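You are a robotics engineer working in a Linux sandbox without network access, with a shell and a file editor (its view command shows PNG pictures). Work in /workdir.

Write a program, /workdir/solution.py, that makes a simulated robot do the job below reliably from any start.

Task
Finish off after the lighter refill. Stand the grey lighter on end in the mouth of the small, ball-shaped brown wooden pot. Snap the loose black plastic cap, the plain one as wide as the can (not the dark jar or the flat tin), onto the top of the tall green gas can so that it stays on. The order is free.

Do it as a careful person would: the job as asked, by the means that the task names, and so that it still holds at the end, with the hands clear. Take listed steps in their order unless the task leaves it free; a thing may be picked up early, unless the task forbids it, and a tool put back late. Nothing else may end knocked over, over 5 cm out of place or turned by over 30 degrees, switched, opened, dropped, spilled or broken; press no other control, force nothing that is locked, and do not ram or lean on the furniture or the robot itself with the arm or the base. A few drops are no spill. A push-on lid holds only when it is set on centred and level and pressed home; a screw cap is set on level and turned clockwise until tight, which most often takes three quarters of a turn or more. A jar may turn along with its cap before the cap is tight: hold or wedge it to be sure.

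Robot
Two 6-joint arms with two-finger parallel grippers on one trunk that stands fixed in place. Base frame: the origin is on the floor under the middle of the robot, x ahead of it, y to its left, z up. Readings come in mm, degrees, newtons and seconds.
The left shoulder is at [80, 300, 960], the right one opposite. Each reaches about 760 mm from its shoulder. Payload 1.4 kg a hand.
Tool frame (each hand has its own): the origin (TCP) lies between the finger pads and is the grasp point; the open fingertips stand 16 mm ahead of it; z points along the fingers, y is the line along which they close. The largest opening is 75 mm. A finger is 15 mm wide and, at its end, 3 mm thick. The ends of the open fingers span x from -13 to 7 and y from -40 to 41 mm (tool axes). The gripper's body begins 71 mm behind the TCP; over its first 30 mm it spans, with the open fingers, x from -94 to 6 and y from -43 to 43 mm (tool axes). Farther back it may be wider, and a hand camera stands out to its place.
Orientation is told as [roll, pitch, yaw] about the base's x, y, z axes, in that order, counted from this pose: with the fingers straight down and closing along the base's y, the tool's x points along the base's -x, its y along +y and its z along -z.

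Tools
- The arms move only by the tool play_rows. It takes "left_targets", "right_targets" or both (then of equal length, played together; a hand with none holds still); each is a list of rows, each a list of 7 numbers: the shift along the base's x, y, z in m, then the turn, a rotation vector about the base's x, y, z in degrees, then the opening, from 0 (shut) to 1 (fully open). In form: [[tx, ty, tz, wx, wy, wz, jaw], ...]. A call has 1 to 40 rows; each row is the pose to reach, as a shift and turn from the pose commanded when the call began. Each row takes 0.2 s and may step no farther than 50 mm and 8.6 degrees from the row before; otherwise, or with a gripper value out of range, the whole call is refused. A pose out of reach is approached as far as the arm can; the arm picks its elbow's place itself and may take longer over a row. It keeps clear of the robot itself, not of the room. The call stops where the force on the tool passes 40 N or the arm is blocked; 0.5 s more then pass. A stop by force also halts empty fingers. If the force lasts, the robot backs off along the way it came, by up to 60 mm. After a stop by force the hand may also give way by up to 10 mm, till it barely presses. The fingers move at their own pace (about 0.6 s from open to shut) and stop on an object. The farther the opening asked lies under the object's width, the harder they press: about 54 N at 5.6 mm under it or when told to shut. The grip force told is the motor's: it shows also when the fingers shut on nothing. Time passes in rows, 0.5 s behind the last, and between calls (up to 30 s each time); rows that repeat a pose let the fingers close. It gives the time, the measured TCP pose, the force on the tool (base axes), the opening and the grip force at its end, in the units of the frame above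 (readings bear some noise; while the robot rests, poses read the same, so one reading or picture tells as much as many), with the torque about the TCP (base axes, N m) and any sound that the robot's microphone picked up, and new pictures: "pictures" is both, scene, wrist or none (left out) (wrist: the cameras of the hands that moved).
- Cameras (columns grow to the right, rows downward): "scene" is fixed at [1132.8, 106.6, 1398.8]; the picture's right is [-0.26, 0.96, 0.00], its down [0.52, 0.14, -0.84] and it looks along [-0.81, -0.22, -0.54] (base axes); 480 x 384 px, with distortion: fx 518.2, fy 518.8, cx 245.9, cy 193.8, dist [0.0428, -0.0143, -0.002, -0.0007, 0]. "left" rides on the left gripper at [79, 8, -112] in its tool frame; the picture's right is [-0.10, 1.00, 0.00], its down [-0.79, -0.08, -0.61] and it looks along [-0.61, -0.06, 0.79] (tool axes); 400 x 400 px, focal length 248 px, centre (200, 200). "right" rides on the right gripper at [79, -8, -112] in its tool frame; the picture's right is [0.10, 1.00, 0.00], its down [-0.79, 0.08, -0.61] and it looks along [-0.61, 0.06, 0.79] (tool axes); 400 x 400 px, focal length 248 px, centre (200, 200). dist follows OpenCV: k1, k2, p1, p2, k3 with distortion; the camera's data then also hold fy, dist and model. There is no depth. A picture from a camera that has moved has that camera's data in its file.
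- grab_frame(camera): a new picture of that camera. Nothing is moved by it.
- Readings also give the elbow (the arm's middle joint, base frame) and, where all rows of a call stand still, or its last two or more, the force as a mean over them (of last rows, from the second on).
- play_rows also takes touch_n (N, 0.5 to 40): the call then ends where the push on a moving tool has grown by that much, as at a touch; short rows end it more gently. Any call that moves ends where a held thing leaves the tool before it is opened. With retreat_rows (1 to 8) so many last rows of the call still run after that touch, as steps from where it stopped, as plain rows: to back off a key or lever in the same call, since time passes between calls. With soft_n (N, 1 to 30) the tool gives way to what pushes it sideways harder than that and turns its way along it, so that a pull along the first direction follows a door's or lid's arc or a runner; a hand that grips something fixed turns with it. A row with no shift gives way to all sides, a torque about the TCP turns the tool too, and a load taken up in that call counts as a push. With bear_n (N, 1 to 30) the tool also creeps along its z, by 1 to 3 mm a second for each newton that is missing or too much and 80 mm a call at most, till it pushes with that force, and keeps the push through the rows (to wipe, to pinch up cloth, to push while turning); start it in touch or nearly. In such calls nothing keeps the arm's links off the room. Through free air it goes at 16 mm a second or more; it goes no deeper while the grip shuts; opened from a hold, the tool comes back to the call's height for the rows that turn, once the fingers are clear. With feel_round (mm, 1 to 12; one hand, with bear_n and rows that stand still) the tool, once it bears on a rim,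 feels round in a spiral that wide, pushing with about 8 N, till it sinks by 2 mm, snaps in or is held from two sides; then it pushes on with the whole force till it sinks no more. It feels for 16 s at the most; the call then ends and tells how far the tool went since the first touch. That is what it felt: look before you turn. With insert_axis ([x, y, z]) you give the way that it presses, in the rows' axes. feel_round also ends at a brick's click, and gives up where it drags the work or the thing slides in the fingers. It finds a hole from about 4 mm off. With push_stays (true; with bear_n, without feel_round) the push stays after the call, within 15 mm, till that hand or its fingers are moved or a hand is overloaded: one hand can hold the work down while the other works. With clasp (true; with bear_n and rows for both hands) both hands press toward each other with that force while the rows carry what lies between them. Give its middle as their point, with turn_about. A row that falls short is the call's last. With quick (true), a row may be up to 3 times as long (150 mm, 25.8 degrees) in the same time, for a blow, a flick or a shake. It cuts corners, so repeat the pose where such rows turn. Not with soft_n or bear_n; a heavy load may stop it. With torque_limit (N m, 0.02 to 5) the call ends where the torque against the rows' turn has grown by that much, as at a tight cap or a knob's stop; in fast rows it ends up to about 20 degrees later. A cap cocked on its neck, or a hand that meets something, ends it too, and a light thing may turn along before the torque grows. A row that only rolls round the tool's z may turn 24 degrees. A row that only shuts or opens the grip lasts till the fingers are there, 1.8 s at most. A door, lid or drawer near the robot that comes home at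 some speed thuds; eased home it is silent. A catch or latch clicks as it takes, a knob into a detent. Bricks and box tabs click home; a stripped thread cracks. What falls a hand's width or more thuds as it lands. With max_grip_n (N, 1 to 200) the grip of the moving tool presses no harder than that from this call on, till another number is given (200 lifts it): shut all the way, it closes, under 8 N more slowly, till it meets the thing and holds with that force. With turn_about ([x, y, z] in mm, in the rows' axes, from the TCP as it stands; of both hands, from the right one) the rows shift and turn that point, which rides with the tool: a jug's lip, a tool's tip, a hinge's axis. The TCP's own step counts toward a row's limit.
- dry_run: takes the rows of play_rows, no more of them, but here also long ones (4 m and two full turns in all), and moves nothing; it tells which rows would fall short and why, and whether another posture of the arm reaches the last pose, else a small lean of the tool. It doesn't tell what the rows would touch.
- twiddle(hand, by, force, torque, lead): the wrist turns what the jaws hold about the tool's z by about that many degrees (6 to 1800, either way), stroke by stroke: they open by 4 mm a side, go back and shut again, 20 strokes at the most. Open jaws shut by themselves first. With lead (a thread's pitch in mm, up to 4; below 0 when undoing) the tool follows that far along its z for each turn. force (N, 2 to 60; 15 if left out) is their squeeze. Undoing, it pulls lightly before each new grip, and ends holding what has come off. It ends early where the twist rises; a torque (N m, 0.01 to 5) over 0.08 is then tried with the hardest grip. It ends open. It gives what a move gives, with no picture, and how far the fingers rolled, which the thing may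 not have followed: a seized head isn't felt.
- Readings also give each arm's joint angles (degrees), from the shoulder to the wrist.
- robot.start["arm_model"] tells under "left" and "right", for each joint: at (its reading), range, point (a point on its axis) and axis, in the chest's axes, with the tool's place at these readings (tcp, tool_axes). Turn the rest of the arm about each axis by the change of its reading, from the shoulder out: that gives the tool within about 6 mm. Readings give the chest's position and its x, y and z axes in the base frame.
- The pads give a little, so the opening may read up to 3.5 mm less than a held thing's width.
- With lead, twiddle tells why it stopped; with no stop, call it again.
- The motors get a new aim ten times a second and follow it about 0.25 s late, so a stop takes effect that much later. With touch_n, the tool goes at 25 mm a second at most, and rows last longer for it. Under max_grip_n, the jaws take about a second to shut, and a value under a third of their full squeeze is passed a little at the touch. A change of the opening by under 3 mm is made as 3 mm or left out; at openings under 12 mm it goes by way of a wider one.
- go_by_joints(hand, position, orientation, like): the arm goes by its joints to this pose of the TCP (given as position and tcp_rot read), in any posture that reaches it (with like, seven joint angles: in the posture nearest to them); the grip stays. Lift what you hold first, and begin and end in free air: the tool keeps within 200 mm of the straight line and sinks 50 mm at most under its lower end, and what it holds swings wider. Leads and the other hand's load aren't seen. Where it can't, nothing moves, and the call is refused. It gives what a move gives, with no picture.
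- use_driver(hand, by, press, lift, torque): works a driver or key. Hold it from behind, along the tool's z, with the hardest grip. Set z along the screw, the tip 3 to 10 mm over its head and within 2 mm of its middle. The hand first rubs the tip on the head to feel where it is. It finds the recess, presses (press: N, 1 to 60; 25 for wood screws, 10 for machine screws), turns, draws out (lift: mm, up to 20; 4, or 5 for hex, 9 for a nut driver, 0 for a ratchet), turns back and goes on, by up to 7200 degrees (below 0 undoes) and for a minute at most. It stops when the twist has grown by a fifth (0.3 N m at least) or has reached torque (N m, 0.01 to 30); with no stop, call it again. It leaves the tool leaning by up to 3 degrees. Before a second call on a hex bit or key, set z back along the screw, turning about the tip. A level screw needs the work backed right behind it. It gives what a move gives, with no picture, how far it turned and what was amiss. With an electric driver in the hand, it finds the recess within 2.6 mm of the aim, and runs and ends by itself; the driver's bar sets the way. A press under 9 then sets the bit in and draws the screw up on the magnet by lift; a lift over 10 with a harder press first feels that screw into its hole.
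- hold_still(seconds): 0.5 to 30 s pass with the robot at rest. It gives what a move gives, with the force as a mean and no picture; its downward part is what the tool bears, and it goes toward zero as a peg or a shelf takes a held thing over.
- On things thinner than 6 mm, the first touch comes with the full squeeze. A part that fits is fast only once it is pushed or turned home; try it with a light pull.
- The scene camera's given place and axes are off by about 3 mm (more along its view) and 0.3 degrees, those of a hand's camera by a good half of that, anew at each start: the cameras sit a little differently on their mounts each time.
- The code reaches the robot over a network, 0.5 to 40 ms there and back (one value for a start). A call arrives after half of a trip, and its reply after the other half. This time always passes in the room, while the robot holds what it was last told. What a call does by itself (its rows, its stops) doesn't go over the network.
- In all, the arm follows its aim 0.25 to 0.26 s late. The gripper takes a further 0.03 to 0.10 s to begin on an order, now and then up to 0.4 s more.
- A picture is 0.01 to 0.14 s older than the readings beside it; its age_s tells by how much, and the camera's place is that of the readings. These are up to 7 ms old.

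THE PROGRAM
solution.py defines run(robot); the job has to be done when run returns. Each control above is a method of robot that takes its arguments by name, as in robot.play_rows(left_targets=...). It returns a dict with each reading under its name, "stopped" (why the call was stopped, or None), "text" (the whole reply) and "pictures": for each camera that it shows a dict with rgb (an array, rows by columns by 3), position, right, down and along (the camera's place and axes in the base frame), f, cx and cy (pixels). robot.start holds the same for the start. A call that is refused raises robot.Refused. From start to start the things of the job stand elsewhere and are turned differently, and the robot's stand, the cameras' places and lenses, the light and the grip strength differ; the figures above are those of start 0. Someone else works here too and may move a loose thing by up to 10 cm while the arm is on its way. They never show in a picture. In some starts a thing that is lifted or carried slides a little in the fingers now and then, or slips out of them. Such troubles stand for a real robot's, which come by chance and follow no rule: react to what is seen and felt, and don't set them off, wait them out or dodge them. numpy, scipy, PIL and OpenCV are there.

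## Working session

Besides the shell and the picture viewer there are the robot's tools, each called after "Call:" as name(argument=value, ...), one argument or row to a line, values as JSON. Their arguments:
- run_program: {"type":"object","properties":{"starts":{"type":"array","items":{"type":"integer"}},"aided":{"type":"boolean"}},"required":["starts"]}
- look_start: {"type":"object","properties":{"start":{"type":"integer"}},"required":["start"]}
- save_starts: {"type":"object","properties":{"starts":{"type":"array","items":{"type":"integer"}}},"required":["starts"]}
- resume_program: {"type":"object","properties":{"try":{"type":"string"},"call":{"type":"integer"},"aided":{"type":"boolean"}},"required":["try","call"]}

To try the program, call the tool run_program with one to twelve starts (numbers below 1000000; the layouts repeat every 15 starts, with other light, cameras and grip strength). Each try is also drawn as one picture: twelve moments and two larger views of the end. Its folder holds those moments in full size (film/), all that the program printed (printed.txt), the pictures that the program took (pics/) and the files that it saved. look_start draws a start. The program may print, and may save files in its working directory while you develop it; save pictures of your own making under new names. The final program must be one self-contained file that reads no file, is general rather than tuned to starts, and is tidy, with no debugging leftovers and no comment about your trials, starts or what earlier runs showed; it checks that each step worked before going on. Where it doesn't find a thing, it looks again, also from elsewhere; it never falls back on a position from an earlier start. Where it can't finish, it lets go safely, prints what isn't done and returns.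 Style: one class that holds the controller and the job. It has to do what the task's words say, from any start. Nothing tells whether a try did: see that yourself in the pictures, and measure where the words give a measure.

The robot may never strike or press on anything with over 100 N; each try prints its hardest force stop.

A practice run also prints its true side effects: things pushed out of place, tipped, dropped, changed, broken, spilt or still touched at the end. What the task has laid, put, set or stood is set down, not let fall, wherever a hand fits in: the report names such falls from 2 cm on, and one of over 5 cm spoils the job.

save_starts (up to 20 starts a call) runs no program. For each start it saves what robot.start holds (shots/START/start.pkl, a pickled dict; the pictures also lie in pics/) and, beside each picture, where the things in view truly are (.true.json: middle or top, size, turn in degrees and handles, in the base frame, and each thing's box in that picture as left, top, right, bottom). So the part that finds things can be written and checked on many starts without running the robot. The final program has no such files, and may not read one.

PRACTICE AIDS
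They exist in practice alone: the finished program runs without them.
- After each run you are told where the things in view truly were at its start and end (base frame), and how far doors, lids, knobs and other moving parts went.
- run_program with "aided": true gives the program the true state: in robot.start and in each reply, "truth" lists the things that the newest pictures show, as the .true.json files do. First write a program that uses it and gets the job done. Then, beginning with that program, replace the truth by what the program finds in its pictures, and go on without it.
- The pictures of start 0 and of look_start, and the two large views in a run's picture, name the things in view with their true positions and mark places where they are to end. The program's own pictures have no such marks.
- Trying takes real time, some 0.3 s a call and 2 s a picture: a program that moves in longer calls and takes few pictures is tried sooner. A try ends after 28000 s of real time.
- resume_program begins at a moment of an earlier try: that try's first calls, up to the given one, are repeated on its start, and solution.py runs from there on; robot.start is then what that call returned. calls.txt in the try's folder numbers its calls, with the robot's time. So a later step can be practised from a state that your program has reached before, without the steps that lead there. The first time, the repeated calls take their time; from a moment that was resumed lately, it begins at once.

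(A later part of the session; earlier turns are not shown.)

```bash
cd /workdir && cat src/3_arm.py && sed -n 1,330p src/4_job.py
```

```text
# Kinematics

JOINTS = [0, 1, 3, 4, 5, 6]
STIFFNESS = np.array([80.0, 80.0, 80.0, 10.0, 10.0, 10.0])
PLAY = np.array([0.3, 0.75, 0.45, 0.4, 0.3, 0.15])
PAD = np.array([3.0, 0.0, 12.0])


def make_arm(start, hand):
    model, chest = start['arm_model'][hand], np.array(start['chest position'])
    axes = np.array(model['axis'])[JOINTS]
    return SimpleNamespace(
        home=np.array(model['at'])[JOINTS], limits=np.array(model['range'])[JOINTS].T,
        points=np.array(model['point'])[JOINTS] + chest, axes=axes / np.linalg.norm(axes, axis=1, keepdims=True),
        tool=(Rotation.from_matrix(np.array(model['tool_axes']).T).as_matrix(), np.array(model['tcp']) + chest))


def forward(arm, joints):
    """The tool's pose, its twist for each degree of each joint, and where the joints lie."""
    pose, points, axes = (np.eye(3), np.zeros(3)), [], []
    for point, axis, swing in zip(arm.points, arm.axes, turn(arm.axes * (joints - arm.home)[:, None])):
        points.append(pose[0] @ point + pose[1])
        axes.append(pose[0] @ axis)
        pose = compose(pose, (swing, point - swing @ point))
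    pose = compose(pose, arm.tool)
    return pose, np.c_[axes, np.radians(np.cross(axes, pose[1] - np.array(points)))].T, points


def inverse(arm, pose, joints, margin=1.5):
    """The joint angles nearest the given ones for a pose, and by how much they miss it."""
    scale = np.array([3.0, 3.0, 3.0, 1.0, 1.0, 1.0])
    for _ in range(40):
        reached, jacobian, _ = forward(arm, joints)
        miss, jacobian = twist_between(reached, pose) * scale, jacobian * scale[:, None]
        step = np.linalg.solve(jacobian.T @ jacobian + 0.02 * np.eye(6), jacobian.T @ miss)
        moved = np.clip(joints + step / max(1, abs(step).max() / 20), arm.limits[0] + margin, arm.limits[1] - margin)
        if abs(moved - joints).max() < 0.003:
            break
        joints = moved
    return joints, np.linalg.norm(miss)


def hand_balls(hand, opening):
    """Balls (x, y, z, radius) in the tool frame that cover the fingers, the gripper, the wrist and the camera."""
    w, lens = opening / 2, 7.5 if hand == 'left' else -7.5
    chains = [[(-44, 0, -110, 36), (-44, 0, -230, 38)], [(6, 0, -110, 12), (79, lens, -112, 12), (79, lens, -112, 18)]]
    for side in (-1, 1):
        chains += [np.array(chain) * [1, side, 1, 1] for chain in (
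            [(5, w + 1, 15, 1.5), (-3, w + 1, 15, 1.5), (-42, w + 4, -27, 4), (-88, w + 8, -50, 7), (-88, 37, -76, 6),
             (-88, 37, -95, 6), (0, 37, -95, 6)],
            [(5, w + 1, 15, 1.5), (1, w + 6, -30, 6), (2, w + 11, -64, 11), (-88, w + 8, -58, 9)])]
    return np.concatenate([np.linspace(a, b, 7) for chain in chains for a, b in zip(chain, chain[1:])])


def clearance(balls, middle, radius, top):
    """The least distance from the balls to an upright cylinder."""
    side, above = np.hypot(*(balls[:, :2] - middle[:2]).T) - radius, balls[:, 2] - top
    distance = np.hypot(np.maximum(side, 0), np.maximum(above, 0)) + np.minimum(np.maximum(side, above), 0)
    return (distance - balls[:, 3]).min()


def between(start, end, mm, degrees):
    """Poses along the straight way from one pose to another, no farther apart than given."""
    twist = twist_between(start, end)
    count = int(max(np.linalg.norm(twist[:3]) / degrees, np.linalg.norm(twist[3:]) / mm)) + 1
    return [nudge(start, twist * (i + 1) / count) for i in range(count)]


def shifted(pose, back=0.0, up=0.0):
    """A tool pose drawn back against its heading and raised."""
    return pose[0], pose[1] - back * along(heading(pose[0][:, 1]) - 90) + up * UP


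def pinch(point, yaw, pitch, lean=0.0):
    """The tool pose with the pads over the point and the lowest corner of the fingertips at its height."""
    axes = attitude(yaw, pitch, lean)
    offset = axes @ PAD
    offset[2] = min((axes @ corner)[2] for corner in ((6, 0, 16), (-4, 0, 16)))
    return axes, point - offset


def standing(point, height=0.0):
    return np.eye(3), np.array([point[0], point[1], TABLE + 0.4 + height])


def lying(point, yaw, radius):
    return turn([0, 0, yaw]) @ turn([0, 90, 0]), np.array([point[0], point[1], TABLE + 0.4 + radius])


def on_axis(pose, distance):
    return pose[1] + distance * pose[0][:, 2]


THINGS = ('can', 'cap', 'pot', 'lighter', 'torch')
SLOTS = {'left': slice(0, 12), 'right': slice(12, 24), 'scene': slice(24, 30),
         **{name: slice(30 + 3 * i, 33 + 3 * i) for i, name in enumerate(THINGS)}}
JOINT_ERROR = spread(1.2, 2.5, 3.5, 4.0, 2.5, 2.5)
LOCAL_ERROR = spread(0.7, 0.7, 0.7, 3.0, 3.0, 3.0)
UNKNOWN_PLACE = spread(15.0, 60.0, 60.0)
TRACK_MERIT = {'can': 0.45, 'cap': 0.55, 'pot': 0.5, 'lighter': 0.5, 'torch': 0.55}
SEARCH_MERIT = {'can': 0.55, 'cap': 0.8, 'pot': 0.62, 'lighter': 0.62, 'torch': 0.65}
BULK = {'can': (27, CAN_TOP), 'cap': (27, CAP_HEIGHT), 'pot': (28, POT_HEIGHT), 'lighter': (13, LIGHTER_LENGTH),
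        'torch': (12, 116)}
GRIP_FORCE = {'cap': 8, 'lighter': 20}
GRIP_WIDTH = {'cap': (38, 58), 'lighter': (18, 28)}
OPENING = {'cap': 75, 'lighter': 38}
VANTAGES = {
    'right': [(470, -90, 1020, 25, 20), (430, -250, 1000, 0, 12), (450, -220, 1020, 5, 22), (440, -20, 1040, 30, 24)],
    'left': [(400, 200, 1040, -25, 18), (440, 90, 1040, -30, 24)]}


class Job:
    """The controller and the job. A RuntimeError means that a step has to be tried again."""

    def __init__(self, robot):
        self.robot, self.reading = robot, robot.start
        self.arms = {hand: make_arm(robot.start, hand) for hand in HANDS}
        self.state = np.zeros(30 + 3 * len(THINGS))
        self.covariance = np.eye(len(self.state))
        self.covariance[SLOTS['scene'], SLOTS['scene']] = spread(0.25, 0.25, 0.25, 3.5, 3.5, 3.5)
        for hand, arm in self.arms.items():
            self.covariance[SLOTS[hand], SLOTS[hand]] = np.diag(np.r_[JOINT_ERROR.diagonal(), LOCAL_ERROR.diagonal()])
            arm.lag, arm.jaw, arm.load, arm.grip = np.zeros(6), 1.0, None, None
            arm.mount, arm.mount_match = (np.eye(3), np.zeros(3)), 0.5
        self.places = {}
        self.random = np.random.default_rng(0)
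        self.snapped = self.stood = False
        self.presses = 0

    # Where the hands are

    def joints(self, hand):
        return np.array(self.reading[hand + '_joint angles'])[JOINTS]

    def opening(self, hand):
        return self.reading[hand + '_grip_width']

    def read_pose(self, hand):
        axes = Rotation.from_euler('xyz', self.reading[hand + '_tcp_rot'], degrees=True).as_matrix() @ DOWNWARD
        return axes, np.array(self.reading[hand + '_position'], float)

    def error_map(self, hand, joints):
        """From a hand's slot of the state (joint offsets, then a local rest) to its twist off the readings."""
        return np.c_[forward(self.arms[hand], joints)[1], np.eye(6)]

    def tool(self, hand):
        """The best estimate of the true tool pose."""
        return nudge(self.read_pose(hand), self.error_map(hand, self.joints(hand)) @ self.state[SLOTS[hand]])

    def solve(self, hand, pose, joints=None, margin=1.5):
        """The joint readings that give a true tool pose, or None if it is out of reach."""
        arm, now = self.arms[hand], self.joints(hand)
        if joints is None:
            seed = np.r_[heading(pose[1] - arm.points[0]), arm.home[1:]]
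            joints = inverse(arm, pose, seed)[0]
        misfit = twist_between(forward(arm, now)[0], self.read_pose(hand))
        error = self.error_map(hand, joints) @ self.state[SLOTS[hand]]
        joints, miss = inverse(arm, nudge(nudge(pose, -error), -misfit), joints, margin)
        return joints if miss < 1.5 else None

    # Moving

    def drive(self, hand, path, **options):
        """Play a path of joint angles, each led by the play that friction takes up."""
        arm, start = self.arms[hand], self.joints(hand)
        origin, lag, before = forward(arm, start + arm.lag)[0], arm.lag, start
        poses = [origin]
        for joints in path:
            lag, before = np.clip(lag + 12 * (joints - before), -PLAY, PLAY), joints
            poses += between(poses[-1], forward(arm, joints + lag)[0], 48, 8.4)
        twists = np.array([twist_between(origin, pose) for pose in poses[1:]])
        rows = np.c_[twists[:, 3:] / 1000, twists[:, :3], np.full(len(twists), arm.jaw)]
        self.reading = self.robot.play_rows(**{hand + '_targets': rows.tolist()}, **options)
        self.snapped |= 'snap' in str(self.reading.get('heard'))
        arm.lag = np.clip(before + lag - self.joints(hand), -PLAY, PLAY)

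        kept = np.exp(-np.linalg.norm(self.joints(hand) - start) / 60)
        local = slice(SLOTS[hand].start + 6, SLOTS[hand].stop)
        self.state[local] *= kept
        self.covariance[local] *= kept
        self.covariance[:, local] *= kept
        self.covariance[local, local] += (1.02 - kept ** 2) * LOCAL_ERROR

        least = GRIP_WIDTH[arm.load][0] - 6 if arm.load else 0
        if self.reading['stopped']:
            arm.lag = np.zeros(6)
        if arm.load and (self.opening(hand) < least or 'le' in str(self.reading['stopped']).split('XX')[1:]):
            name, arm.load = arm.load, None
            raise RuntimeError(f'the {name} slipped out of the fingers')
        if self.reading['stopped']:
            raise RuntimeError(f'the {hand} arm was stopped: {self.reading["stopped"]}')

    def trace(self, hand, goals, mm=22, degrees=5):
        """Poses and joint angles along straight lines through the goals, or None if the arm can't follow."""
        pose, joints, steps = self.tool(hand), self.joints(hand), []
        for goal in goals:
            for pose in between(pose, goal, mm, degrees):
                reached = self.solve(hand, pose, joints)
                if reached is None and steps:
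                    return None
                joints = joints if reached is None else reached
                steps.append((pose, joints))
        return steps if reached is not None else None

    def move(self, hand, *goals, mm=22):
        steps = self.trace(hand, goals, mm)
        if steps is None:
            raise RuntimeError(f'the {hand} arm cannot reach')
        for first in range(0, len(steps), 36):
            self.drive(hand, [joints for _, joints in steps[first:first + 36]])

    def set_jaw(self, hand, width, force=200):
        if self.arms[hand].jaw != width / 75:
            self.arms[hand].jaw = width / 75
            self.drive(hand, [self.joints(hand)] * 3, max_grip_n=force)

    def room(self, hand, pose, joints, opening, ignore=()):
        """The least clearance of the arm and its load from the known things and of the camera from the table."""
        arm, balls = self.arms[hand], hand_balls(hand, opening)
        if arm.load:
            radius, length = BULK[arm.load]
            balls = np.r_[balls, [(*on_axis(arm.grip, z), radius) for z in np.linspace(radius / 2, length - radius / 2, 5)]]
        balls[:, :3] = balls[:, :3] @ pose[0].T + pose[1]
        least = (balls[:, 2] - balls[:, 3])[balls[:, 3] == 18].min() - TABLE + 4
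        elbow, wrist = forward(arm, joints + self.state[SLOTS[hand]][:6])[2][2:4]
        balls = np.r_[balls, np.c_[np.linspace(elbow, wrist, 8), np.full(8, 42)]]
        for name, place in self.places.items():
            if name not in ignore:
                radius, length = BULK[name]
                upright = abs(place[0][2, 2]) > 0.7
                for z in (length / 2,) if upright else np.linspace(10, length - 10, 3):
                    middle = on_axis(place, z)
                    top = middle[2] + (length / 2 if upright else min(radius, place[1][2] - TABLE))
                    least = min(least, clearance(balls, middle, radius, top))
        return least

    def feasible(self, hand, poses, opening, ignore=(), margin=4):
        """The least clearance over some poses, or minus infinity if one is out of easy reach."""
        least = np.inf
        for pose in poses:
            joints = self.solve(hand, pose, margin=margin)
            if joints is None:
                return -np.inf
            least = min(least, self.room(hand, pose, joints, opening, ignore))
        return least

    def travel(self, hand, goal, height=0.0):
        """Go to a pose by the simplest way that keeps clear of the known things, no lower than height between."""
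        here, shoulder, opening = self.tool(hand), self.arms[hand].points[0], self.opening(hand)
        ends = self.room(hand, here, self.joints(hand), opening), self.feasible(hand, [goal], opening, margin=1.5)
        enough = min(25, min(ends) - 2)
        routes = [[goal]] if height <= min(here[1][2], goal[1][2]) else []
        for inward in (0, 60):
            for level in sorted({max(height, z) for z in (min(here[1][2], goal[1][2]), 870, 930, 980, 1020, 1060)}):
                corners = [(pose[0], np.r_[pose[1][:2], max(level, pose[1][2])]) for pose in (here, goal)]
                vias = [(axes, point - inward * along(heading(point - shoulder))) for axes, point in corners]
                routes.append([*vias, goal])
                if level > here[1][2] + 20:
                    routes.append([(here[0], np.r_[vias[0][1][:2], level]), (goal[0], np.r_[vias[1][1][:2], level]), goal])
        best = (-np.inf, None)
        for route in routes:
            steps = self.trace(hand, route, mm=30, degrees=8)
            if steps:
                least = min(self.room(hand, *step, opening) for step in steps)
                best = max(best, (least, route), key=lambda entry: entry[0])
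                if least >= enough:
                    break
        if best[1] is None or best[0] < min(enough, 5):
            raise RuntimeError(f'the {hand} arm finds no free way')
        self.move(hand, *best[1])

    def settle(self, hand, aim, check, point, tolerances):
        """Bring a point of the tool to where aim() has it, within tolerances ahead, sideways and in height.

        The big joints stick and slip by a millimetre or two, so the wrist alone makes the last steps.
        """
        for attempt in range(9):
            check()
            goal, here = aim(), self.tool(hand)
            scale = turn([0, 0, 90 - heading(goal[0][:, 1])]) / np.array(tolerances)[:, None]
            miss = scale @ (goal[0] @ point + goal[1] - here[0] @ point - here[1])
            askew = np.linalg.norm(turn_between(here[0], goal[0])) > 4
            if np.linalg.norm(miss) < 1 + 0.08 * attempt and not askew:
                return
            wrist = forward(self.arms[hand], self.joints(hand))[1][:, 3:5]
            effect = scale @ (wrist[3:] + np.radians(np.cross(wrist[:3].T, here[0] @ point)).T)
            step = np.linalg.lstsq(effect, miss, rcond=None)[0]
            if askew or abs(step).max() > 2 or np.linalg.norm(miss - effect @ step) > 0.8 + 0.08 * attempt:
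                self.move(hand, goal, mm=8)
            else:
                step = np.sign(step) * np.maximum(abs(step) - 0.1, 0)
                self.drive(hand, [self.joints(hand) + np.r_[0, 0, 0, step, 0]])
        raise RuntimeError(f'the {hand} hand does not settle')

    # Looking

    def look(self, camera):
        picture = self.robot.grab_frame(camera=camera)['pictures'][camera]
        if camera == 'scene':
            view = make_view(picture)
            view.told = view.camera
            return view
        arm, view = self.arms[camera], make_view(picture, camera, self.opening(camera))
        told = compose(invert(self.read_pose(camera)), view.camera)
        if self.opening(camera) > 73 and arm.mount_match < 0.9:
            fit = measure_mount(picture, told, self.opening(camera))
            if fit.match > arm.mount_match:
                arm.mount, arm.mount_match = invert(fit.pose), fit.match
        view.in_tool = compose(arm.mount, told)
        if arm.load:
            self.check_grip(view)
        return view

    def check_grip(self, view):
        """Measure how the load sits in the fingers, then keep it out of the search for other things."""
        arm = self.arms[view.hand]
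        view.camera = view.in_tool
        if arm.load == 'cap':
            squeeze = min((self.opening(view.hand) + 1.5) / 54, 1)
            view.shapes['cap'] = [contour(rings(*CAP_PROFILE) * [1.4 - 0.4 * squeeze, squeeze, 1], 'dark inside', bleed=0.45)]
        steady = SimpleNamespace(pose=arm.seat, covariance=spread(0.3, 0.3, 0.3, 0.4, 0.4, 0.4))
        loose = SimpleNamespace(pose=arm.seat, covariance=spread(2, 5, 2, 5, 1, 5))
        fit = locate(view, arm.load, [arm.seat], 4, lambda pose: steady)
        slid = locate(view, arm.load, self.scatter(loose, 8, 2), 12, lambda pose: loose)
        if slid.merit > max(0.5, fit.merit + 0.15):
            fit, arm.seat = slid, slid.pose
        if fit.merit > 0.45:
            arm.grip = fit.pose
        pixels = project(view, view.shapes[arm.load][0].points @ arm.grip[0].T + arm.grip[1])[0]
        cover = cv2.fillConvexPoly(np.zeros_like(view.free), cv2.convexHull(pixels.astype(np.int32)), 1)
        view.free, view.maps = view.free * (1 - cv2.dilate(cover, np.ones((7, 7)))), {}

    def scatter(self, prior, count, scale=1):
        draws = self.random.multivariate_normal(np.zeros(6), prior.covariance, count)
        return [prior.pose] + [nudge(prior.pose, scale * twist) for twist in draws]

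    def aim_camera(self, view):
        if view.hand:
            view.camera = compose(self.tool(view.hand), view.in_tool)
        else:
            view.camera = nudge(view.told, self.state[SLOTS['scene']])

    def expectation(self, view, name, pose, anew=False):
        """How far off a thing at the pose may appear, given all that is uncertain about it and the camera."""
        link, covariance = np.zeros((6, len(self.state))), self.covariance.copy()
        link[2:5, SLOTS[name]] = np.eye(3)
        if anew:
            covariance[SLOTS[name]] = covariance[:, SLOTS[name]] = 0
            covariance[SLOTS[name], SLOTS[name]] = UNKNOWN_PLACE
        pivot = self.tool(view.hand)[1] if view.hand else view.camera[1]
        lever = -np.eye(6)
        lever[3:, :3] = np.radians(np.cross(pose[1] - pivot, np.eye(3))).T
        own = self.error_map(view.hand, self.joints(view.hand)) if view.hand else np.eye(6)
        link[:, SLOTS[view.hand or 'scene']] = lever @ own
        tilt = 1.2 if name == 'lighter' or pose[1][2] > TABLE + 100 else 0.4
        noise = spread(tilt, tilt, 1, 0.5, 0.5, 0.5)
        sight = pose[1] - view.camera[1]
        noise[3:, 3:] += np.outer(sight, sight) * (3e-5 * np.linalg.norm(sight) + 0.003) ** 2
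        return SimpleNamespace(pose=pose, link=link, state=covariance, covariance=link @ covariance @ link.T + noise)

    def learn(self, name, fit):
        """Condition the hands' errors and the things' places on a fit."""
        prior = fit.prior
        gain = prior.state @ prior.link.T @ np.linalg.inv(prior.covariance)
        self.covariance = prior.state - gain @ (prior.covariance - fit.covariance) @ gain.T
        self.covariance = (self.covariance + self.covariance.T) / 2
        change = gain @ fit.twist
        self.state[:30] += change[:30]
        self.places[name] = prior.pose
        for other, pose in self.places.items():
            self.places[other] = nudge(pose, np.r_[0, 0, change[SLOTS[other]], 0])

    def track(self, view, name):
        """Confirm a thing at its known place."""
        self.aim_camera(view)
        prior = self.expectation(view, name, self.places[name])
        doubt = np.sqrt(prior.covariance.diagonal()[3:].max())
        fit = locate(view, name, self.scatter(prior, 24 if doubt > 8 else 3), 2.5 * doubt + 4, lambda pose: prior)
        if fit.merit > TRACK_MERIT[name] and fit.surprise < 5:
            self.learn(name, fit)
            return True
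        return False

    def search(self, view, name, near=None, reach=130):
        """Look for a thing all over the table, or within reach of a point."""
        self.aim_camera(view)
        spots = np.stack(np.meshgrid(*(np.arange(low + 20, high, 45) for low, high in TABLE_AREA.T)), 2).reshape(-1, 2)
        if near is not None:
            spots = spots[np.hypot(*(spots - near[:2]).T) < reach + 30]
        if name == 'lighter':
            guesses = [lying(spot, yaw, LIGHTER_HALF) for spot in spots for yaw in range(0, 360, 10)]
        else:
            guesses = [standing(spot) for spot in spots]
        if view.hand and name != 'lighter':
            guesses = [pose for guess in guesses for pose in self.scatter(SimpleNamespace(
                pose=guess, covariance=self.expectation(view, name, guess).covariance * np.outer(*[[1, 1, 0, 0, 0, 1]] * 2)), 4)]

        def expect(pose):
            rest = lying(pose[1], heading(pose[0][:, 2]), LIGHTER_HALF) if name == 'lighter' else standing(pose[1])
            return self.expectation(view, name, rest, anew=True)

        fit = locate(view, name, guesses, 28, expect)
        if fit.merit < SEARCH_MERIT[name]:
            return False
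        if any(np.hypot(*(fit.pose[1] - pose[1])[:2]) < 30 for other, pose in self.places.items() if other != name):
            return False
        self.learn(name, fit)
        return True

    def observe(self, camera, wanted=()):
        """Take a picture, confirm the known things in it and seek the wanted ones. Returns those seen."""
        view = self.view = self.look(camera)
        seen = [name for name in THINGS if name in self.places and self.track(view, name)]
        for name in wanted:
            if name not in seen and self.search(view, name, self.places[name][1] if name in self.places else None):
                seen.append(name)
        return seen

    def watch(self, hand, name):
        """Look at a thing that the hand is about to work on; it has to be where it was."""
        before = self.places[name][1]
        if name not in self.observe(hand, [name]):
```

```bash
cd /workdir && sed -n 330,700p src/4_job.py
```

```text
        if name not in self.observe(hand, [name]):
            self.forget(name)
            raise RuntimeError(f'the {name} is not where it was')
        if np.linalg.norm(self.places[name][1] - before) > 20:
            raise RuntimeError(f'the {name} has moved')

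    def forget(self, name):
        self.places.pop(name, None)

    def overlook(self, hand, vantage, wanted=()):
        if not self.arms[hand].load and self.opening(hand) < 73:
            self.set_jaw(hand, 75)
        self.travel(hand, (attitude(*vantage[3:]), np.array(vantage[:3], float)), height=930)
        return self.observe(hand, wanted)

    def find(self, name):
        """Make sure that a thing's place is known, looking from one place after another."""
        if name in self.places or name != 'lighter' and name in self.observe('scene', [name]):
            return
        for hand in HANDS[::-1]:
            if not self.arms[hand].load:
                for vantage in VANTAGES[hand]:
                    if name in self.overlook(hand, vantage, [other for other in ('can', name) if other not in self.places]):
                        return
                self.park(hand)
        raise RuntimeError(f'the {name} is not to be seen')

    def park(self, hand):
        side = 1 if hand == 'left' else -1
        self.travel(hand, (attitude(0, 5), np.array([380.0, 300 * side, 1000.0])), height=930)

    # Grasping

    def take(self, hand, name, grasp, standoffs, tolerances):
        """Come at a thing by steps, correcting by sight, then grip it and lift it a little."""
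        arm = self.arms[hand]
        self.travel(hand, shifted(grasp(), *standoffs[0]), height=TABLE + 110)
        self.watch(hand, name)
        self.set_jaw(hand, OPENING[name])
        for standoff in standoffs[1:]:
            self.move(hand, shifted(grasp(), *standoff), mm=15)
            self.watch(hand, name)
        self.settle(hand, grasp, lambda: self.watch(hand, name), PAD, tolerances)
        axes, foot = self.places[name]
        axes = turn([0, 0, heading(grasp()[0][:, 1]) - 90]) if name == 'cap' else axes
        self.set_jaw(hand, 0, GRIP_FORCE[name])
        grip = compose(invert(self.tool(hand)), (axes, foot))
        if not GRIP_WIDTH[name][0] < self.opening(hand) < GRIP_WIDTH[name][1]:
            self.release(hand, OPENING[name])
            self.forget(name)
            raise RuntimeError(f'the fingers missed the {name}')
        arm.load = name
        arm.grip = arm.seat = grip[0], grip[1] - [0, on_axis(grip, BULK[name][1] / 2)[1], 0]
        self.forget(name)
        self.move(hand, shifted(self.tool(hand), up=30), mm=10)
        self.look(hand)

    def release(self, hand, width, back=0.0, up=50.0):
        """Open the fingers and take them away. What they held is taken to stay where it is."""
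        arm = self.arms[hand]
        name, arm.load = arm.load, None
        self.set_jaw(hand, width)
        self.move(hand, shifted(self.tool(hand), back, up), mm=12)

    def assume(self, name, pose, doubt):
        self.places[name] = pose
        self.covariance[SLOTS[name]] = self.covariance[:, SLOTS[name]] = 0
        self.covariance[SLOTS[name], SLOTS[name]] = spread(doubt, doubt, doubt)

    def holder(self, name):
        return next((hand for hand in HANDS if self.arms[hand].load == name), None)

    def bearing(self, hand, point):
        return heading(point - self.arms[hand].points[0])

    def holding_at(self, hand, point, yaw):
        """The tool pose at the given heading that has its load upright with its foot at the point."""
        axes, foot = self.arms[hand].grip
        axis = axes[:, 2]
        pitch = np.degrees(np.arctan2(-axis[0], -axis[2]))
        lean = np.degrees(np.arcsin(axis[1]))
        tool = attitude(yaw, pitch, lean)
        return tool, point - tool @ foot

    # The cap

    def cap_grasp(self, yaw, pitch):
        return pinch(self.places['cap'][1] + 12 * UP, yaw, pitch)

    def fetch_cap(self):
        self.find('can')
        self.find('cap')
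        can, cap, plans = self.places['can'][1], self.places['cap'][1], []
        for hand in HANDS:
            reaches = [pitch for pitch in range(32, 56, 4) if self.feasible(hand, [pinch(
                can + (CAP_SEAT + z) * UP, self.bearing(hand, can), pitch) for z in (12, 45)], 75, ('can', 'cap'), 3) > 0]
            for pitch in (40, 44, 48, 52):
                if pitch in reaches:
                    for swing in (0, -15, 15, -30, 30):
                        yaw = self.bearing(hand, cap) + swing
                        grasp = self.cap_grasp(yaw, pitch)
                        room = self.feasible(hand, [grasp, shifted(grasp, 25, 60)], 75, ('cap',), 3)
                        spare = min(pitch - reaches[0], 8) + 3 * (hand == 'left')
                        plans.append((min(room, 15) + spare - 0.05 * (abs(swing) + pitch), hand, yaw, pitch))
        merit, hand, yaw, pitch = max(plans, default=(-np.inf,) * 4)
        if merit < 0:
            raise RuntimeError('the cap is out of reach')
        self.prepare(hand)
        self.take(hand, 'cap', lambda: self.cap_grasp(yaw, pitch), [(35, 75), (10, 40), (0, 0)], (3, 3, 3))

    def prepare(self, hand):
        """Get the other arm out of the way, and have this one's camera measured against the can."""
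        other = HANDS[hand == 'left']
        if abs(self.tool(other)[1][1]) < 260 or self.tool(other)[1][0] > 430:
            self.park(other)
        if self.covariance.diagonal()[SLOTS[hand]][:6].sum() > 0.5 * JOINT_ERROR.trace():
            self.overlook(hand, VANTAGES[hand][0], ['can'])

    def seat_cap(self, hand):
        self.find('can')

        def over(height, back=0.0):
            can = self.places['can'][1]
            return shifted(self.holding_at(hand, can + height * UP, self.bearing(hand, can)), back)

        self.travel(hand, over(CAN_TOP + 6, 75), height=TABLE + 110)
        self.watch(hand, 'can')
        self.move(hand, over(CAN_TOP + 9, 10), mm=15)
        self.watch(hand, 'can')
        for height, tolerances in ((CAP_SEAT + 20, (2.5, 2, 5)), (CAP_SEAT + 9, (1.5, 1.2, 3))):
            self.move(hand, over(height), mm=6)
            self.settle(hand, lambda: over(height), lambda: self.watch(hand, 'can'), self.arms[hand].grip[1], tolerances)
        self.release(hand, 75, 55, 25)
        self.assume('cap', standing(self.places['can'][1], CAP_SEAT), 1.5)
        self.watch(hand, 'cap')

    def press_cap(self):
        """One short push with the shut fingertips; the joints are bent for it just as the force will bend them back."""
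        can, plans = self.places['can'][1], []
        top = CAP_SEAT + CAP_HEIGHT + 1
        for hand in HANDS:
            yaw = self.bearing(hand, can)
            plans += [(pitch, hand, yaw) for pitch in range(16, 62, 3) if self.feasible(
                hand, [pinch(can + (top + z) * UP, yaw, pitch) for z in (0, 25)], 0, ('can', 'cap'), 3) > 0][:1]
        if not plans:
            raise RuntimeError('the can is out of reach')
        pitch, hand, yaw = min(plans)
        axes, tip = attitude(yaw, pitch), np.array([5.0, 0.0, 16.0])

        def over(height):
            return axes, self.places['cap'][1] + (CAP_HEIGHT + height) * UP - axes @ tip

        def check():
            self.watch(hand, 'can')

        self.prepare(hand)
        self.travel(hand, shifted(over(25), 30), height=TABLE + 240)
        self.watch(hand, 'cap')
        self.set_jaw(hand, 0)
        self.move(hand, over(18), mm=12)
        while not self.snapped and self.presses < 5:
            check()
            self.move(hand, over(5), mm=6)
            self.settle(hand, lambda: over(5), check, tip, (2.5, 2, 2.5))
            joints, here = self.joints(hand), self.tool(hand)
            jacobian = forward(self.arms[hand], joints)[1]
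            sink = np.degrees(jacobian[5] + np.radians(np.cross(jacobian[:3].T, here[0] @ tip))[:, 2]) / 1000
            force = 14 + 4 * self.presses
            rise = self.solve(hand, shifted(here, up=12), joints)
            shares = (0.25, 0.5, 0.75, 1, 1, 0.65, 0.3) if self.presses else (0.33, 0.67, 1, 1, 0.67, 0.33)
            self.presses += 1
            self.drive(hand, [joints - np.degrees(sink * force * share / STIFFNESS) for share in shares] + [joints, rise])
        self.move(hand, shifted(over(25), 30))
        self.set_jaw(hand, 75)
        self.watch(hand, 'cap')
        self.park(hand)
        if not self.snapped:
            raise RuntimeError('the cap does not snap')

    def advance_cap(self):
        if self.holder('cap'):
            self.seat_cap(self.holder('cap'))
        elif 'cap' in self.places and self.places['cap'][1][2] > TABLE + 100:
            self.press_cap()
        else:
            self.fetch_cap()
        return self.snapped

    # The lighter

    def lighter_grasp(self, pose, distance, flip, pitch, lean):
        return pinch(on_axis(pose, distance) - 4.3 * UP, heading(pose[0][:, 2]) + flip, pitch, lean)

    def fetch_lighter(self):
        """Take the lighter so that it can be stood up, or else so that it can be laid down in a better way."""
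        hand = 'right'
        self.find('lighter')
        self.prepare(hand)
        place, plans = self.places['lighter'], []
        ways = [(52, 0, pitch, 0) for pitch in (-24, -22, -20)]
        ways += [(41, flip, pitch, lean) for flip in (0, 180) for pitch in (48, 42, 30, 15, 0) for lean in (0, 5, -5, 9, -9)]
        for way in ways:
            grasp = self.lighter_grasp(place, *way)
            room = self.feasible(hand, [grasp, shifted(grasp, 0, 50)], OPENING['lighter'], ('lighter',), 2.5)
            if room > 3:
                plans.append((min(room, 12) - 0.5 * abs(way[3]) + 0.02 * abs(way[2]) + 20 * (way[2] < 0), way))
        if not plans:
            raise RuntimeError('the lighter is out of reach')
        way = max(plans)[1]
        if way[2] >= 0:
            self.lay_spot = self.plan_lay(hand, compose(invert(self.lighter_grasp(place, *way)), place))
        self.set_jaw(hand, OPENING['lighter'])
        self.take(hand, 'lighter', lambda: self.lighter_grasp(self.places['lighter'], *way),
                  [(25 * (way[2] > 20), 65), (0, 25), (0, 4)], (4, 2, 1))

    def plan_lay(self, hand, grip):
        """A bare place and a heading at which the lighter can be laid down and then taken for standing it up."""
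        self.overlook(hand, VANTAGES[hand][1], ['pot'])
        self.aim_camera(self.view)
        xs, ys = np.arange(400.0, 620, 2), np.arange(-470.0, -40, 2)
        bare, options = bare_table(self.view, xs, ys), []
        for i in range(10, 76, 5):
            for j in range(25, len(ys) - 25, 10):
                for yaw in (90, 75, 105, 60, -90, -75, -60):
                    ends = [np.round([i, j] + z / 2 * along(yaw)[:2]).astype(int) for z in (-35, 0, 35)]
                    margin = min(bare[tuple(end)] for end in ends)
                    if margin > 20:
                        cost = 0.3 * (xs[i] - 400) + 0.05 * abs(ys[j] + 260) - min(margin, 45) + 10 * (yaw < 0)
                        options.append((cost, xs[i], ys[j], yaw))
        for margin, least in ((8, 22), (4, 10)):
            for _, x, y, yaw in sorted(options):
                pose = lying([x, y, 0] - 40 * along(yaw), yaw, LIGHTER_HALF)
                poses = [self.lighter_grasp(pose, 52, 0, -22, 0), compose(pose, invert(grip))]
                poses += [shifted(tool, up=65) for tool in poses]
                if self.feasible(hand, poses, OPENING['lighter'], ('lighter',), margin) > least - 4:
                    return pose
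        raise RuntimeError('there is no room to turn the lighter')

    def lay_lighter(self, hand):
        arm, spot = self.arms[hand], self.lay_spot

        def over(height):
            return shifted(compose(spot, invert(arm.grip)), up=height)

        self.travel(hand, over(35))
        self.observe(hand)
        self.move(hand, over(-2.5), mm=6)
        self.release(hand, OPENING['lighter'] + 6, 15, 55)
        self.assume('lighter', spot, 5)
        self.watch(hand, 'lighter')

    def stand_lighter(self, hand):
        self.find('pot')
        arm, pot = self.arms[hand], self.places['pot'][1]
        plans = []
        for swing in (0, 15, -15, 30, -30, 45, -45):
            yaw = self.bearing(hand, pot) + swing
            poses = [shifted(self.holding_at(hand, pot + z * UP, yaw), back) for z, back in ((POT_FLOOR, 0), (65, 0), (65, 50))]
            plans.append((min(self.feasible(hand, poses, 40, ('pot',), 3), 18) - 0.05 * abs(swing), yaw))
        room, yaw = max(plans)
        if room < 0:
            raise RuntimeError('the pot is out of reach')

        def over(height, back=0.0):
            return shifted(self.holding_at(hand, self.places['pot'][1] + height * UP, yaw), back)

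        self.travel(hand, over(POT_HEIGHT + 12, 55))
        self.watch(hand, 'pot')
        for height in (POT_HEIGHT + 9, POT_FLOOR + 14):
            self.move(hand, over(height), mm=10)
            self.settle(hand, lambda: over(height), lambda: self.watch(hand, 'pot'), arm.grip[1], (2, 1.5, 5))
        self.move(hand, over(POT_FLOOR - 1), mm=5)
        self.observe(hand)
        self.release(hand, 55, 65, 20)
        self.observe(hand)
        self.stood = True

    def advance_lighter(self):
        hand = self.holder('lighter')
        if not hand:
            self.fetch_lighter()
        elif self.arms[hand].grip[0][2, 2] < -0.2:
            self.stand_lighter(hand)
        else:
            self.lay_lighter(hand)
        return self.stood

    # The whole job

    def persist(self, advance):
        setbacks = 0
        for _ in range(20):
            try:
                if advance():
                    return True
            except (RuntimeError, self.robot.Refused) as trouble:
                print('setback:', trouble)
                setbacks += 1
                if setbacks > 1:
                    break
        return False

    def run(self):
        self.observe('scene', ['can', 'pot', 'cap', 'torch'])
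        self.overlook('right', VANTAGES['right'][0], ['can', 'pot', 'cap', 'torch', 'lighter'])
        if self.persist(self.advance_cap):
            self.persist(self.advance_lighter)
        self.park('right')


def run(robot):
    Job(robot).run()
```

```bash
cd /workdir && cat dev/wrap.py dev/lib.py dev/ed.py dev/fv.py dev/lg5.py dev/lg6.py
```

```text
# ---- dev wrapper
import pickle as _pk, time as _time, traceback as _tb
_NAMES = {'can': 'butane can', 'cap': 'can cap', 'pot': 'small wooden pot', 'lighter': 'pocket lighter', 'torch': 'pocket torch'}
_LOG = []
def _log(*a):
    _LOG.append(' '.join(str(x) for x in a))
def _r(v, n=1):
    return np.round(np.array(v, float), n).tolist()


class _Rob:
    def __init__(s, robot):
        s.r, s.start, s.Refused, s.calls, s.truth, s.t = robot, robot.start, robot.Refused, [], {}, 0
        s.note(robot.start)
    def note(s, o):
        for t in o.get('truth') or []:
            s.truth[t['name']] = t
        s.t = o.get('t', s.t)
    def __getattr__(s, name):
        def call(**k):
            o = getattr(s.r, name)(**k)
            s.calls.append((name, k, o)); s.note(o)
            if name != 'grab_frame':
                h = 'left' if 'left_targets' in k else 'right'
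                rows = k.get(h + '_targets') or []
                _log(f'#{len(s.calls)} t={s.t} {name} {h} n={len(rows)}', {a: b for a, b in k.items() if 'targets' not in a} or '', o[h + '_position'], o[h + '_tcp_rot'], 'w', o[h + '_grip_width'], 'F', o[h + '_force'], o['stopped'] or '', o.get('heard') or '')
            return o
        return call


class Dev(Job):
    def __init__(s, robot):
        s.shots = []; s.moves = []
        super().__init__(robot)
    def look(s, camera):
        s._ov = []
        s.shots.append([len(s.robot.calls) + 1, camera, None, s._ov])
        v = super().look(camera)
        s.shots[-1][2] = v.rgb
        return v
    def draw(s, view, name, fit, ok):
        if hasattr(fit, 'pose'):
            s._ov.append((name, ok, fit.merit, [project(view, p)[0] for _, p, _ in outline(view, view.shapes[name], fit.pose)]))
    def tr(s, name):
        t = s.robot.truth.get(_NAMES[name])
        return t
    def say(s, how, view, name, ok):
        fit = _LAST[0]
        msg = f'   [{len(s.robot.calls)} {view.hand or "scene"}] {how} {name} {"ok" if ok else "NO"} merit {fit.merit:.2f}'
        if hasattr(fit, 'pose'):
            msg += f' m {fit.match:.2f} sh {fit.shown:.2f} sur {fit.surprise:.1f} tw {_r(fit.twist[3:])}'
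        if name in s.places:
            p = s.places[name]
            c = on_axis(p, BULK[name][1] / 2)
            msg += f' at {_r(c)}'
            if name == 'lighter': msg += f' hd {heading(p[0][:, 2]):.1f}'
            t = s.tr(name)
            if t and 'centre' in t:
                msg += f' err {_r((c - t["centre"])[:2])} true {t["centre"]} tilt {t.get("tilt")}'
                if name == 'lighter': msg += f' {t["yaw"] + 90}'
        if how == 'search' or name == s.focus or s.focus is None and (ok or fit.shown > 0.15) and name != 'torch': _log(msg)
    def track(s, view, name):
        ok = super().track(view, name); s.say('track', view, name, ok); s._ov.append((name, ok) + _LAST[1]); return ok
    def search(s, view, name, *a, **k):
        ok = super().search(view, name, *a, **k); s.say('search', view, name, ok); s._ov.append((name, ok) + _LAST[1]); return ok
    def drive(s, hand, path, **k):
        j0 = s.joints(hand)
        try:
            return super().drive(hand, path, **k)
        finally:
            arm = s.arms[hand]
            _LOG[-1] += f' | miss {_r(twist_between(forward(arm, path[-1])[0], forward(arm, s.joints(hand))[0])[3:])}'
            s.moves.append((hand, j0, path[-1], s.joints(hand), len(path), k))
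    focus = None
    def watch(s, hand, name, *a, **k):
        s.focus = name
        try:
            return super().watch(hand, name, *a, **k)
        finally:
            s.focus = None
    def check_grip(s, view):
        arm = s.arms[view.hand]; name = arm.load; seat = arm.seat
        try:
            return super().check_grip(view)
        finally:
            fit = _LAST[0]; s._ov.append((name, fit.merit > .45) + _LAST[1])
            _log(f'   [{len(s.robot.calls)}] grip {name} merit {fit.merit:.2f}', f'steady {_PREV[0].merit:.2f}', f'tw {_r(fit.twist)}' if hasattr(fit, 'pose') else '', 'SLID' if arm.seat is not seat else '', 'foot', _r(arm.grip[1]), 'pitch', _r(np.degrees(np.arctan2(-arm.grip[0][0, 2], -arm.grip[0][2, 2]))), s.trs(name, compose(s.tool(view.hand), arm.grip)))
    def trs(s, name, p):
        t = s.tr(name)
        return f'err {_r(on_axis(p, BULK[name][1] / 2) - t["centre"])} true {t["centre"]} tilt {t["tilt"]}' if t else ''


def _trace(name):
    def f(s, *a, **k):
        _log('==', name, [x for x in a if isinstance(x, str)])
        return getattr(Job, name)(s, *a, **k)
    setattr(Dev, name, f)
for _n in 'find park take release fetch_cap seat_cap press_cap fetch_lighter plan_lay lay_lighter stand_lighter settle overlook recover review'.split():
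    if hasattr(Job, _n): _trace(_n)

_LAST = [None, None]; _PREV = [None]
_locate = locate
def locate(view, name, *a, **k):
    _PREV[0] = _LAST[0]
    fit = _LAST[0] = _locate(view, name, *a, **k)
    _LAST[1] = (fit.merit, [project(view, p)[0] for _, p, _ in outline(view, view.shapes[name], fit.pose)] if hasattr(fit, 'pose') else [])
    return fit

_print = print
def print(*a):
    _log('!!', *a); _print(*a)


def run(robot):
    rob = _Rob(robot); job = Dev(rob); t0 = _time.process_time()
    try:
        job.run()
    except Exception:
        print(_tb.format_exc())
    finally:
        _print('t', rob.t, 'calls', len(rob.calls), 'pics', len(job.shots), 'cpu', round(_time.process_time() - t0))
        open('log.txt', 'w').write('\n'.join(_LOG) + '\n')
        _pk.dump(dict(start=robot.start, calls=rob.calls, moves=job.moves), open('calls.pkl', 'wb'))
        _pk.dump(job.shots, open('shots.pkl', 'wb'))
import pickle,glob,sys,numpy as np
for f in sorted(glob.glob('/workdir/src/*.py')): exec(compile(open(f).read(),f,'exec'))
np.set_printoptions(precision=2,suppress=True,linewidth=200)
def load(run):
    return pickle.load(open(glob.glob('/workdir/runs/'+run)[0]+'/calls.pkl','rb'))
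def rpose(o,hand):
    return Rotation.from_euler('xyz',o[hand+'_tcp_rot'],degrees=True).as_matrix()@DOWNWARD,np.array(o[hand+'_position'],float)
def frames(L):
    """(n, camera, picture, reading, truth)"""
    rd=L['start']; out=[]
    for i,(n,k,o) in enumerate(L['calls']):
        if n=='grab_frame': out.append((i+1,k['camera'],o['pictures'][k['camera']],rd,{t['name']:t for t in o.get('truth') or []}))
        else: rd=o
    return out
def toolviews(L):
    """views with camera in the tool frame"""
    mount={h:((np.eye(3),np.zeros(3)),.5) for h in HANDS}; V={}
    for n,cam,p,rd,tr in frames(L):
        if cam=='scene': continue
        w=rd[cam+'_grip_width']; v=make_view(p,cam,w); told=compose(invert(rpose(rd,cam)),v.camera)
        if w>73 and mount[cam][1]<.9:
            f=measure_mount(p,told,w)
            if f.match>mount[cam][1]: mount[cam]=(invert(f.pose),f.match)
        v.camera=compose(mount[cam][0],told); v.w=w; v.rd=rd; v.tr=tr; V[n]=v
    return V
V='/workdir/src/2_vision.py'; J='/workdir/src/4_job.py'; A='/workdir/src/3_arm.py'; W='/workdir/dev/wrap.py'; H='/workdir/src/1_head.py'
def sub(f,a,b,n=1):
    s=open(f).read(); assert a in s,(f,a); open(f,'w').write(s.replace(a,b) if n==0 else s.replace(a,b,n))
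def method(name,new,f=J,indent='    '):
    """replace a def by new text"""
    import re
    s=open(f).read(); m=re.search(r'^%sdef %s\(.*?(?=^\n(%s(def |#|@)|\n|\S)|\Z)'%(indent,name,indent),s,re.S|re.M); assert m,name
    open(f,'w').write(s[:m.start()]+new.lstrip('\n')+s[m.end()+(0 if new.strip() else 1):])
from lib import *
class R:
    start=pickle.load(open('/workdir/shots/4/start.pkl','rb'))
j=Job(R)
print(j.arms['right'].limits)
for h in HANDS:
    for v in VANTAGES[h]+[(380,300*(1 if h=='left' else -1),1000,0,5)]:
        print(h,v,j.solve(h,(attitude(*v[3:]),np.array(v[:3],float))))
for z in (940,970,1000,1030):
  for x in (400,430,460,490):
    print(z,x,[p for p in range(-10,40,2) if j.solve('right',(attitude(0,p),np.array([x,-250.,z])),margin=8) is not None][:1],end='; ')
  print()
from lib import *
D=pickle.load(open('lg2.pkl','rb')); C=pickle.load(open('lg3.pkl','rb'))
ZS=np.arange(-9,80,2.); YS=np.linspace(-10,10,11)
def feats(view,pose):
    top=np.sign((view.camera[1]-pose[1])@pose[0][:,0])
    P=np.stack([np.full((len(ZS),len(YS)),4*top),*np.meshgrid(YS,ZS)],2)
    px=project(view,P@pose[0].T+pose[1])[0]
    if sample(view.free,px).min()<.99: return None
    c=2*np.log(sample(view.image,px)); L=c.mean(2)
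    plain=c[((ZS>6)&(ZS<18))|((ZS>52)&(ZS<66))][:,1:-1]; b=plain.mean(0); lev=b.mean()
    smooth=(plain-b).std()
    foot=np.median(np.linalg.norm(c[ZS<4][:,1:-1]-c[(ZS>4)&(ZS<10)][:,1:-1].mean(0),axis=2).max(0))
    h=L[ZS>68]; lever=lev-h.min(); shine=h.max()-lev
    asym=abs(h-h[:,::-1])[1:-1].mean()
    lab=(c[(ZS>20)&(ZS<50)][:,3:-3]-b[2:-2]).mean(2); label=np.sqrt((lab**2).mean())
    col=b.mean(0); img=2*np.log(view.image[:190].reshape(-1,3)); br=img[img.mean(1)>np.percentile(img.mean(1),80)].mean(0)
    return np.array([smooth,foot,lever,shine,asym,label,col[0]-col[1],col[2]-col[1],col[0]-col[1]-br[0]+br[1],col[2]-col[1]-br[2]+br[1],lev-br.mean(),np.ptp(b.mean(1))])
N='smooth foot lever shine asym label red blue redn bluen lev across'.split()
rows=[]
for i,(d,(F,cam)) in enumerate(zip(D,C)):
    view=make_view(d['p'],d['cam'],75); view.camera=cam
    for k,merit,match,shown,pose in F:
        f=feats(view,pose)
        if f is not None and match>.45: rows.append((i,d['cam'],k,match,f,on_axis(pose,35)))
pickle.dump(rows,open('lg5.pkl','wb'))
for k,cam in (('true','right'),('true','left'),('rev','right'),('rev','left'),('false',None)):
    X=np.array([np.r_[r[3],r[4]] for r in rows if r[2]==k and cam in(None,r[1]) and (k!='true' or r[3]>.65)]); print(k,cam,len(X),'match',*N)
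    print(np.percentile(X,[2,10,50,90,98],axis=0))
import pickle,numpy as np
np.set_printoptions(precision=2,suppress=True,linewidth=200)
rows=pickle.load(open('lg5.pkl','rb')); I=np.interp
def score(m,f):
    smooth,foot,lever,shine,asym,label,red,blue,redn,bluen,lev,across=f
    return m*I(smooth,(.14,.25),(1,.2))*I(foot,(.15,.5),(.3,1))*I(lever+shine,(.4,1.1),(.4,1))*I(shine,(0,.3),(.6,1))*I(label,(.03,.08),(.75,1))*I(np.hypot(red-.19,blue+.25),(.12,.25),(1,.3))*I(lev,(-.15,0),(1,.5))*I(across,(.5,.8),(1,.5))*I(asym,(.1,.5),(.8,1))
for i in sorted({r[0] for r in rows}):
    R=[r for r in rows if r[0]==i]; o=[]
    for k in('true','rev','near','false'):
        b=max([(score(r[3],r[4]),j) for j,r in enumerate(R) if r[2]==k],default=(0,None)); o.append(b[0])
    print(i,R[0][1][0],np.array(o),(R[b[1]][5][:2].round(),R[b[1]][4]) if b[0]>.45 else '')
```

```bash
cd /workdir && ls runs shots | head -80; ls runs/015_start4 runs/015_start4/film | head -40; cat dev/sh.py dev/tt.py; python3 dev/tt.py 015_start4 2>&1 | head -30
```

```text
runs:
002_start1
003_start3
004_start3
005_start4
006_start4
007_start4
008_start4
009_start16
010_start0
010_start1
010_start10
010_start13
010_start14
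010_start2
010_start5
010_start7
011_start0
011_start1
011_start13
011_start2
011_start3
011_start5
012_start4
013_start4
014_start4
015_start4
016_start15
016_start17
016_start18
016_start20
016_start25
016_start28
016_start29
016_start31

shots:
0
1
10
11
12
13
14
2
3
4
5
6
7
8
9
runs/015_start4:
calls.pkl
calls.txt
film
film.png
log.txt
pics
printed.txt
shots.pkl
solution.py

runs/015_start4/film:
00_0s.png
01_12s.png
02_21s.png
03_35s.png
04_40s.png
05_53s.png
06_58s.png
07_73s.png
08_80s.png
09_92s.png
10_98s.png
11_106s.png
"""sh.py rundir cols scale [first last | list] : overlay sheet -> v/a.png"""
import sys,pickle,glob,cv2,numpy as np
d=glob.glob('/workdir/runs/'+sys.argv[1])[0]; cols=int(sys.argv[2]); sc=float(sys.argv[3])
S=pickle.load(open(d+'/shots.pkl','rb'))
a=sys.argv[4:]
if a and '-' in a[0]:
    lo,hi=map(int,a[0].split('-')); S=[s for s in S if lo<=s[0]<=hi]
elif a: S=[s for s in S if s[0] in map(int,a)]
ims=[]
for n,cam,rgb,ov in S:
    if rgb is None: continue
    im=np.zeros((400,480 if any(s[1]=='scene' for s in S) else 400,3),np.uint8); im[:rgb.shape[0],:rgb.shape[1]]=rgb[:,:,::-1]
    if not any(s[1]=='scene' for s in S): im=im[:290]
    im=cv2.resize(im,None,fx=sc,fy=sc,interpolation=cv2.INTER_CUBIC)
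    for name,ok,merit,parts in ov:
        col=(0,255,0) if ok else (0,0,255)
        for p in parts:
            for x,y in ((p[::2]+.5)*sc-.5):
                if abs(x)<5000 and abs(y)<5000: cv2.circle(im,(int(round(x)),int(round(y))),0,col,1)
        if parts and (ok or merit>.2):
            x,y=np.clip(parts[0].mean(0)*sc,10,im.shape[1]-60); cv2.putText(im,f'{name[:3]}{merit:.2f}',(int(x),int(y)),0,.38,col)
    cv2.putText(im,f'{n} {cam}',(3,13),0,.45,(0,255,255)); ims.append(im)
while len(ims)%cols: ims.append(ims[0]*0)
cv2.imwrite('/workdir/v/a.png',np.vstack([np.hstack(ims[i:i+cols]) for i in range(0,len(ims),cols)]))
import sys,pickle,glob
d=glob.glob('/workdir/runs/'+sys.argv[1])[0]
L=pickle.load(open(d+'/calls.pkl','rb'))
for i,(n,k,o) in enumerate(L['calls']):
    for t in o.get('truth') or []:
        if any(a in t['name'] for a in sys.argv[2:]): print(i+1,{a:b for a,b in t.items() if a in('name','centre','size','yaw','tilt','foot_top_z')})
```

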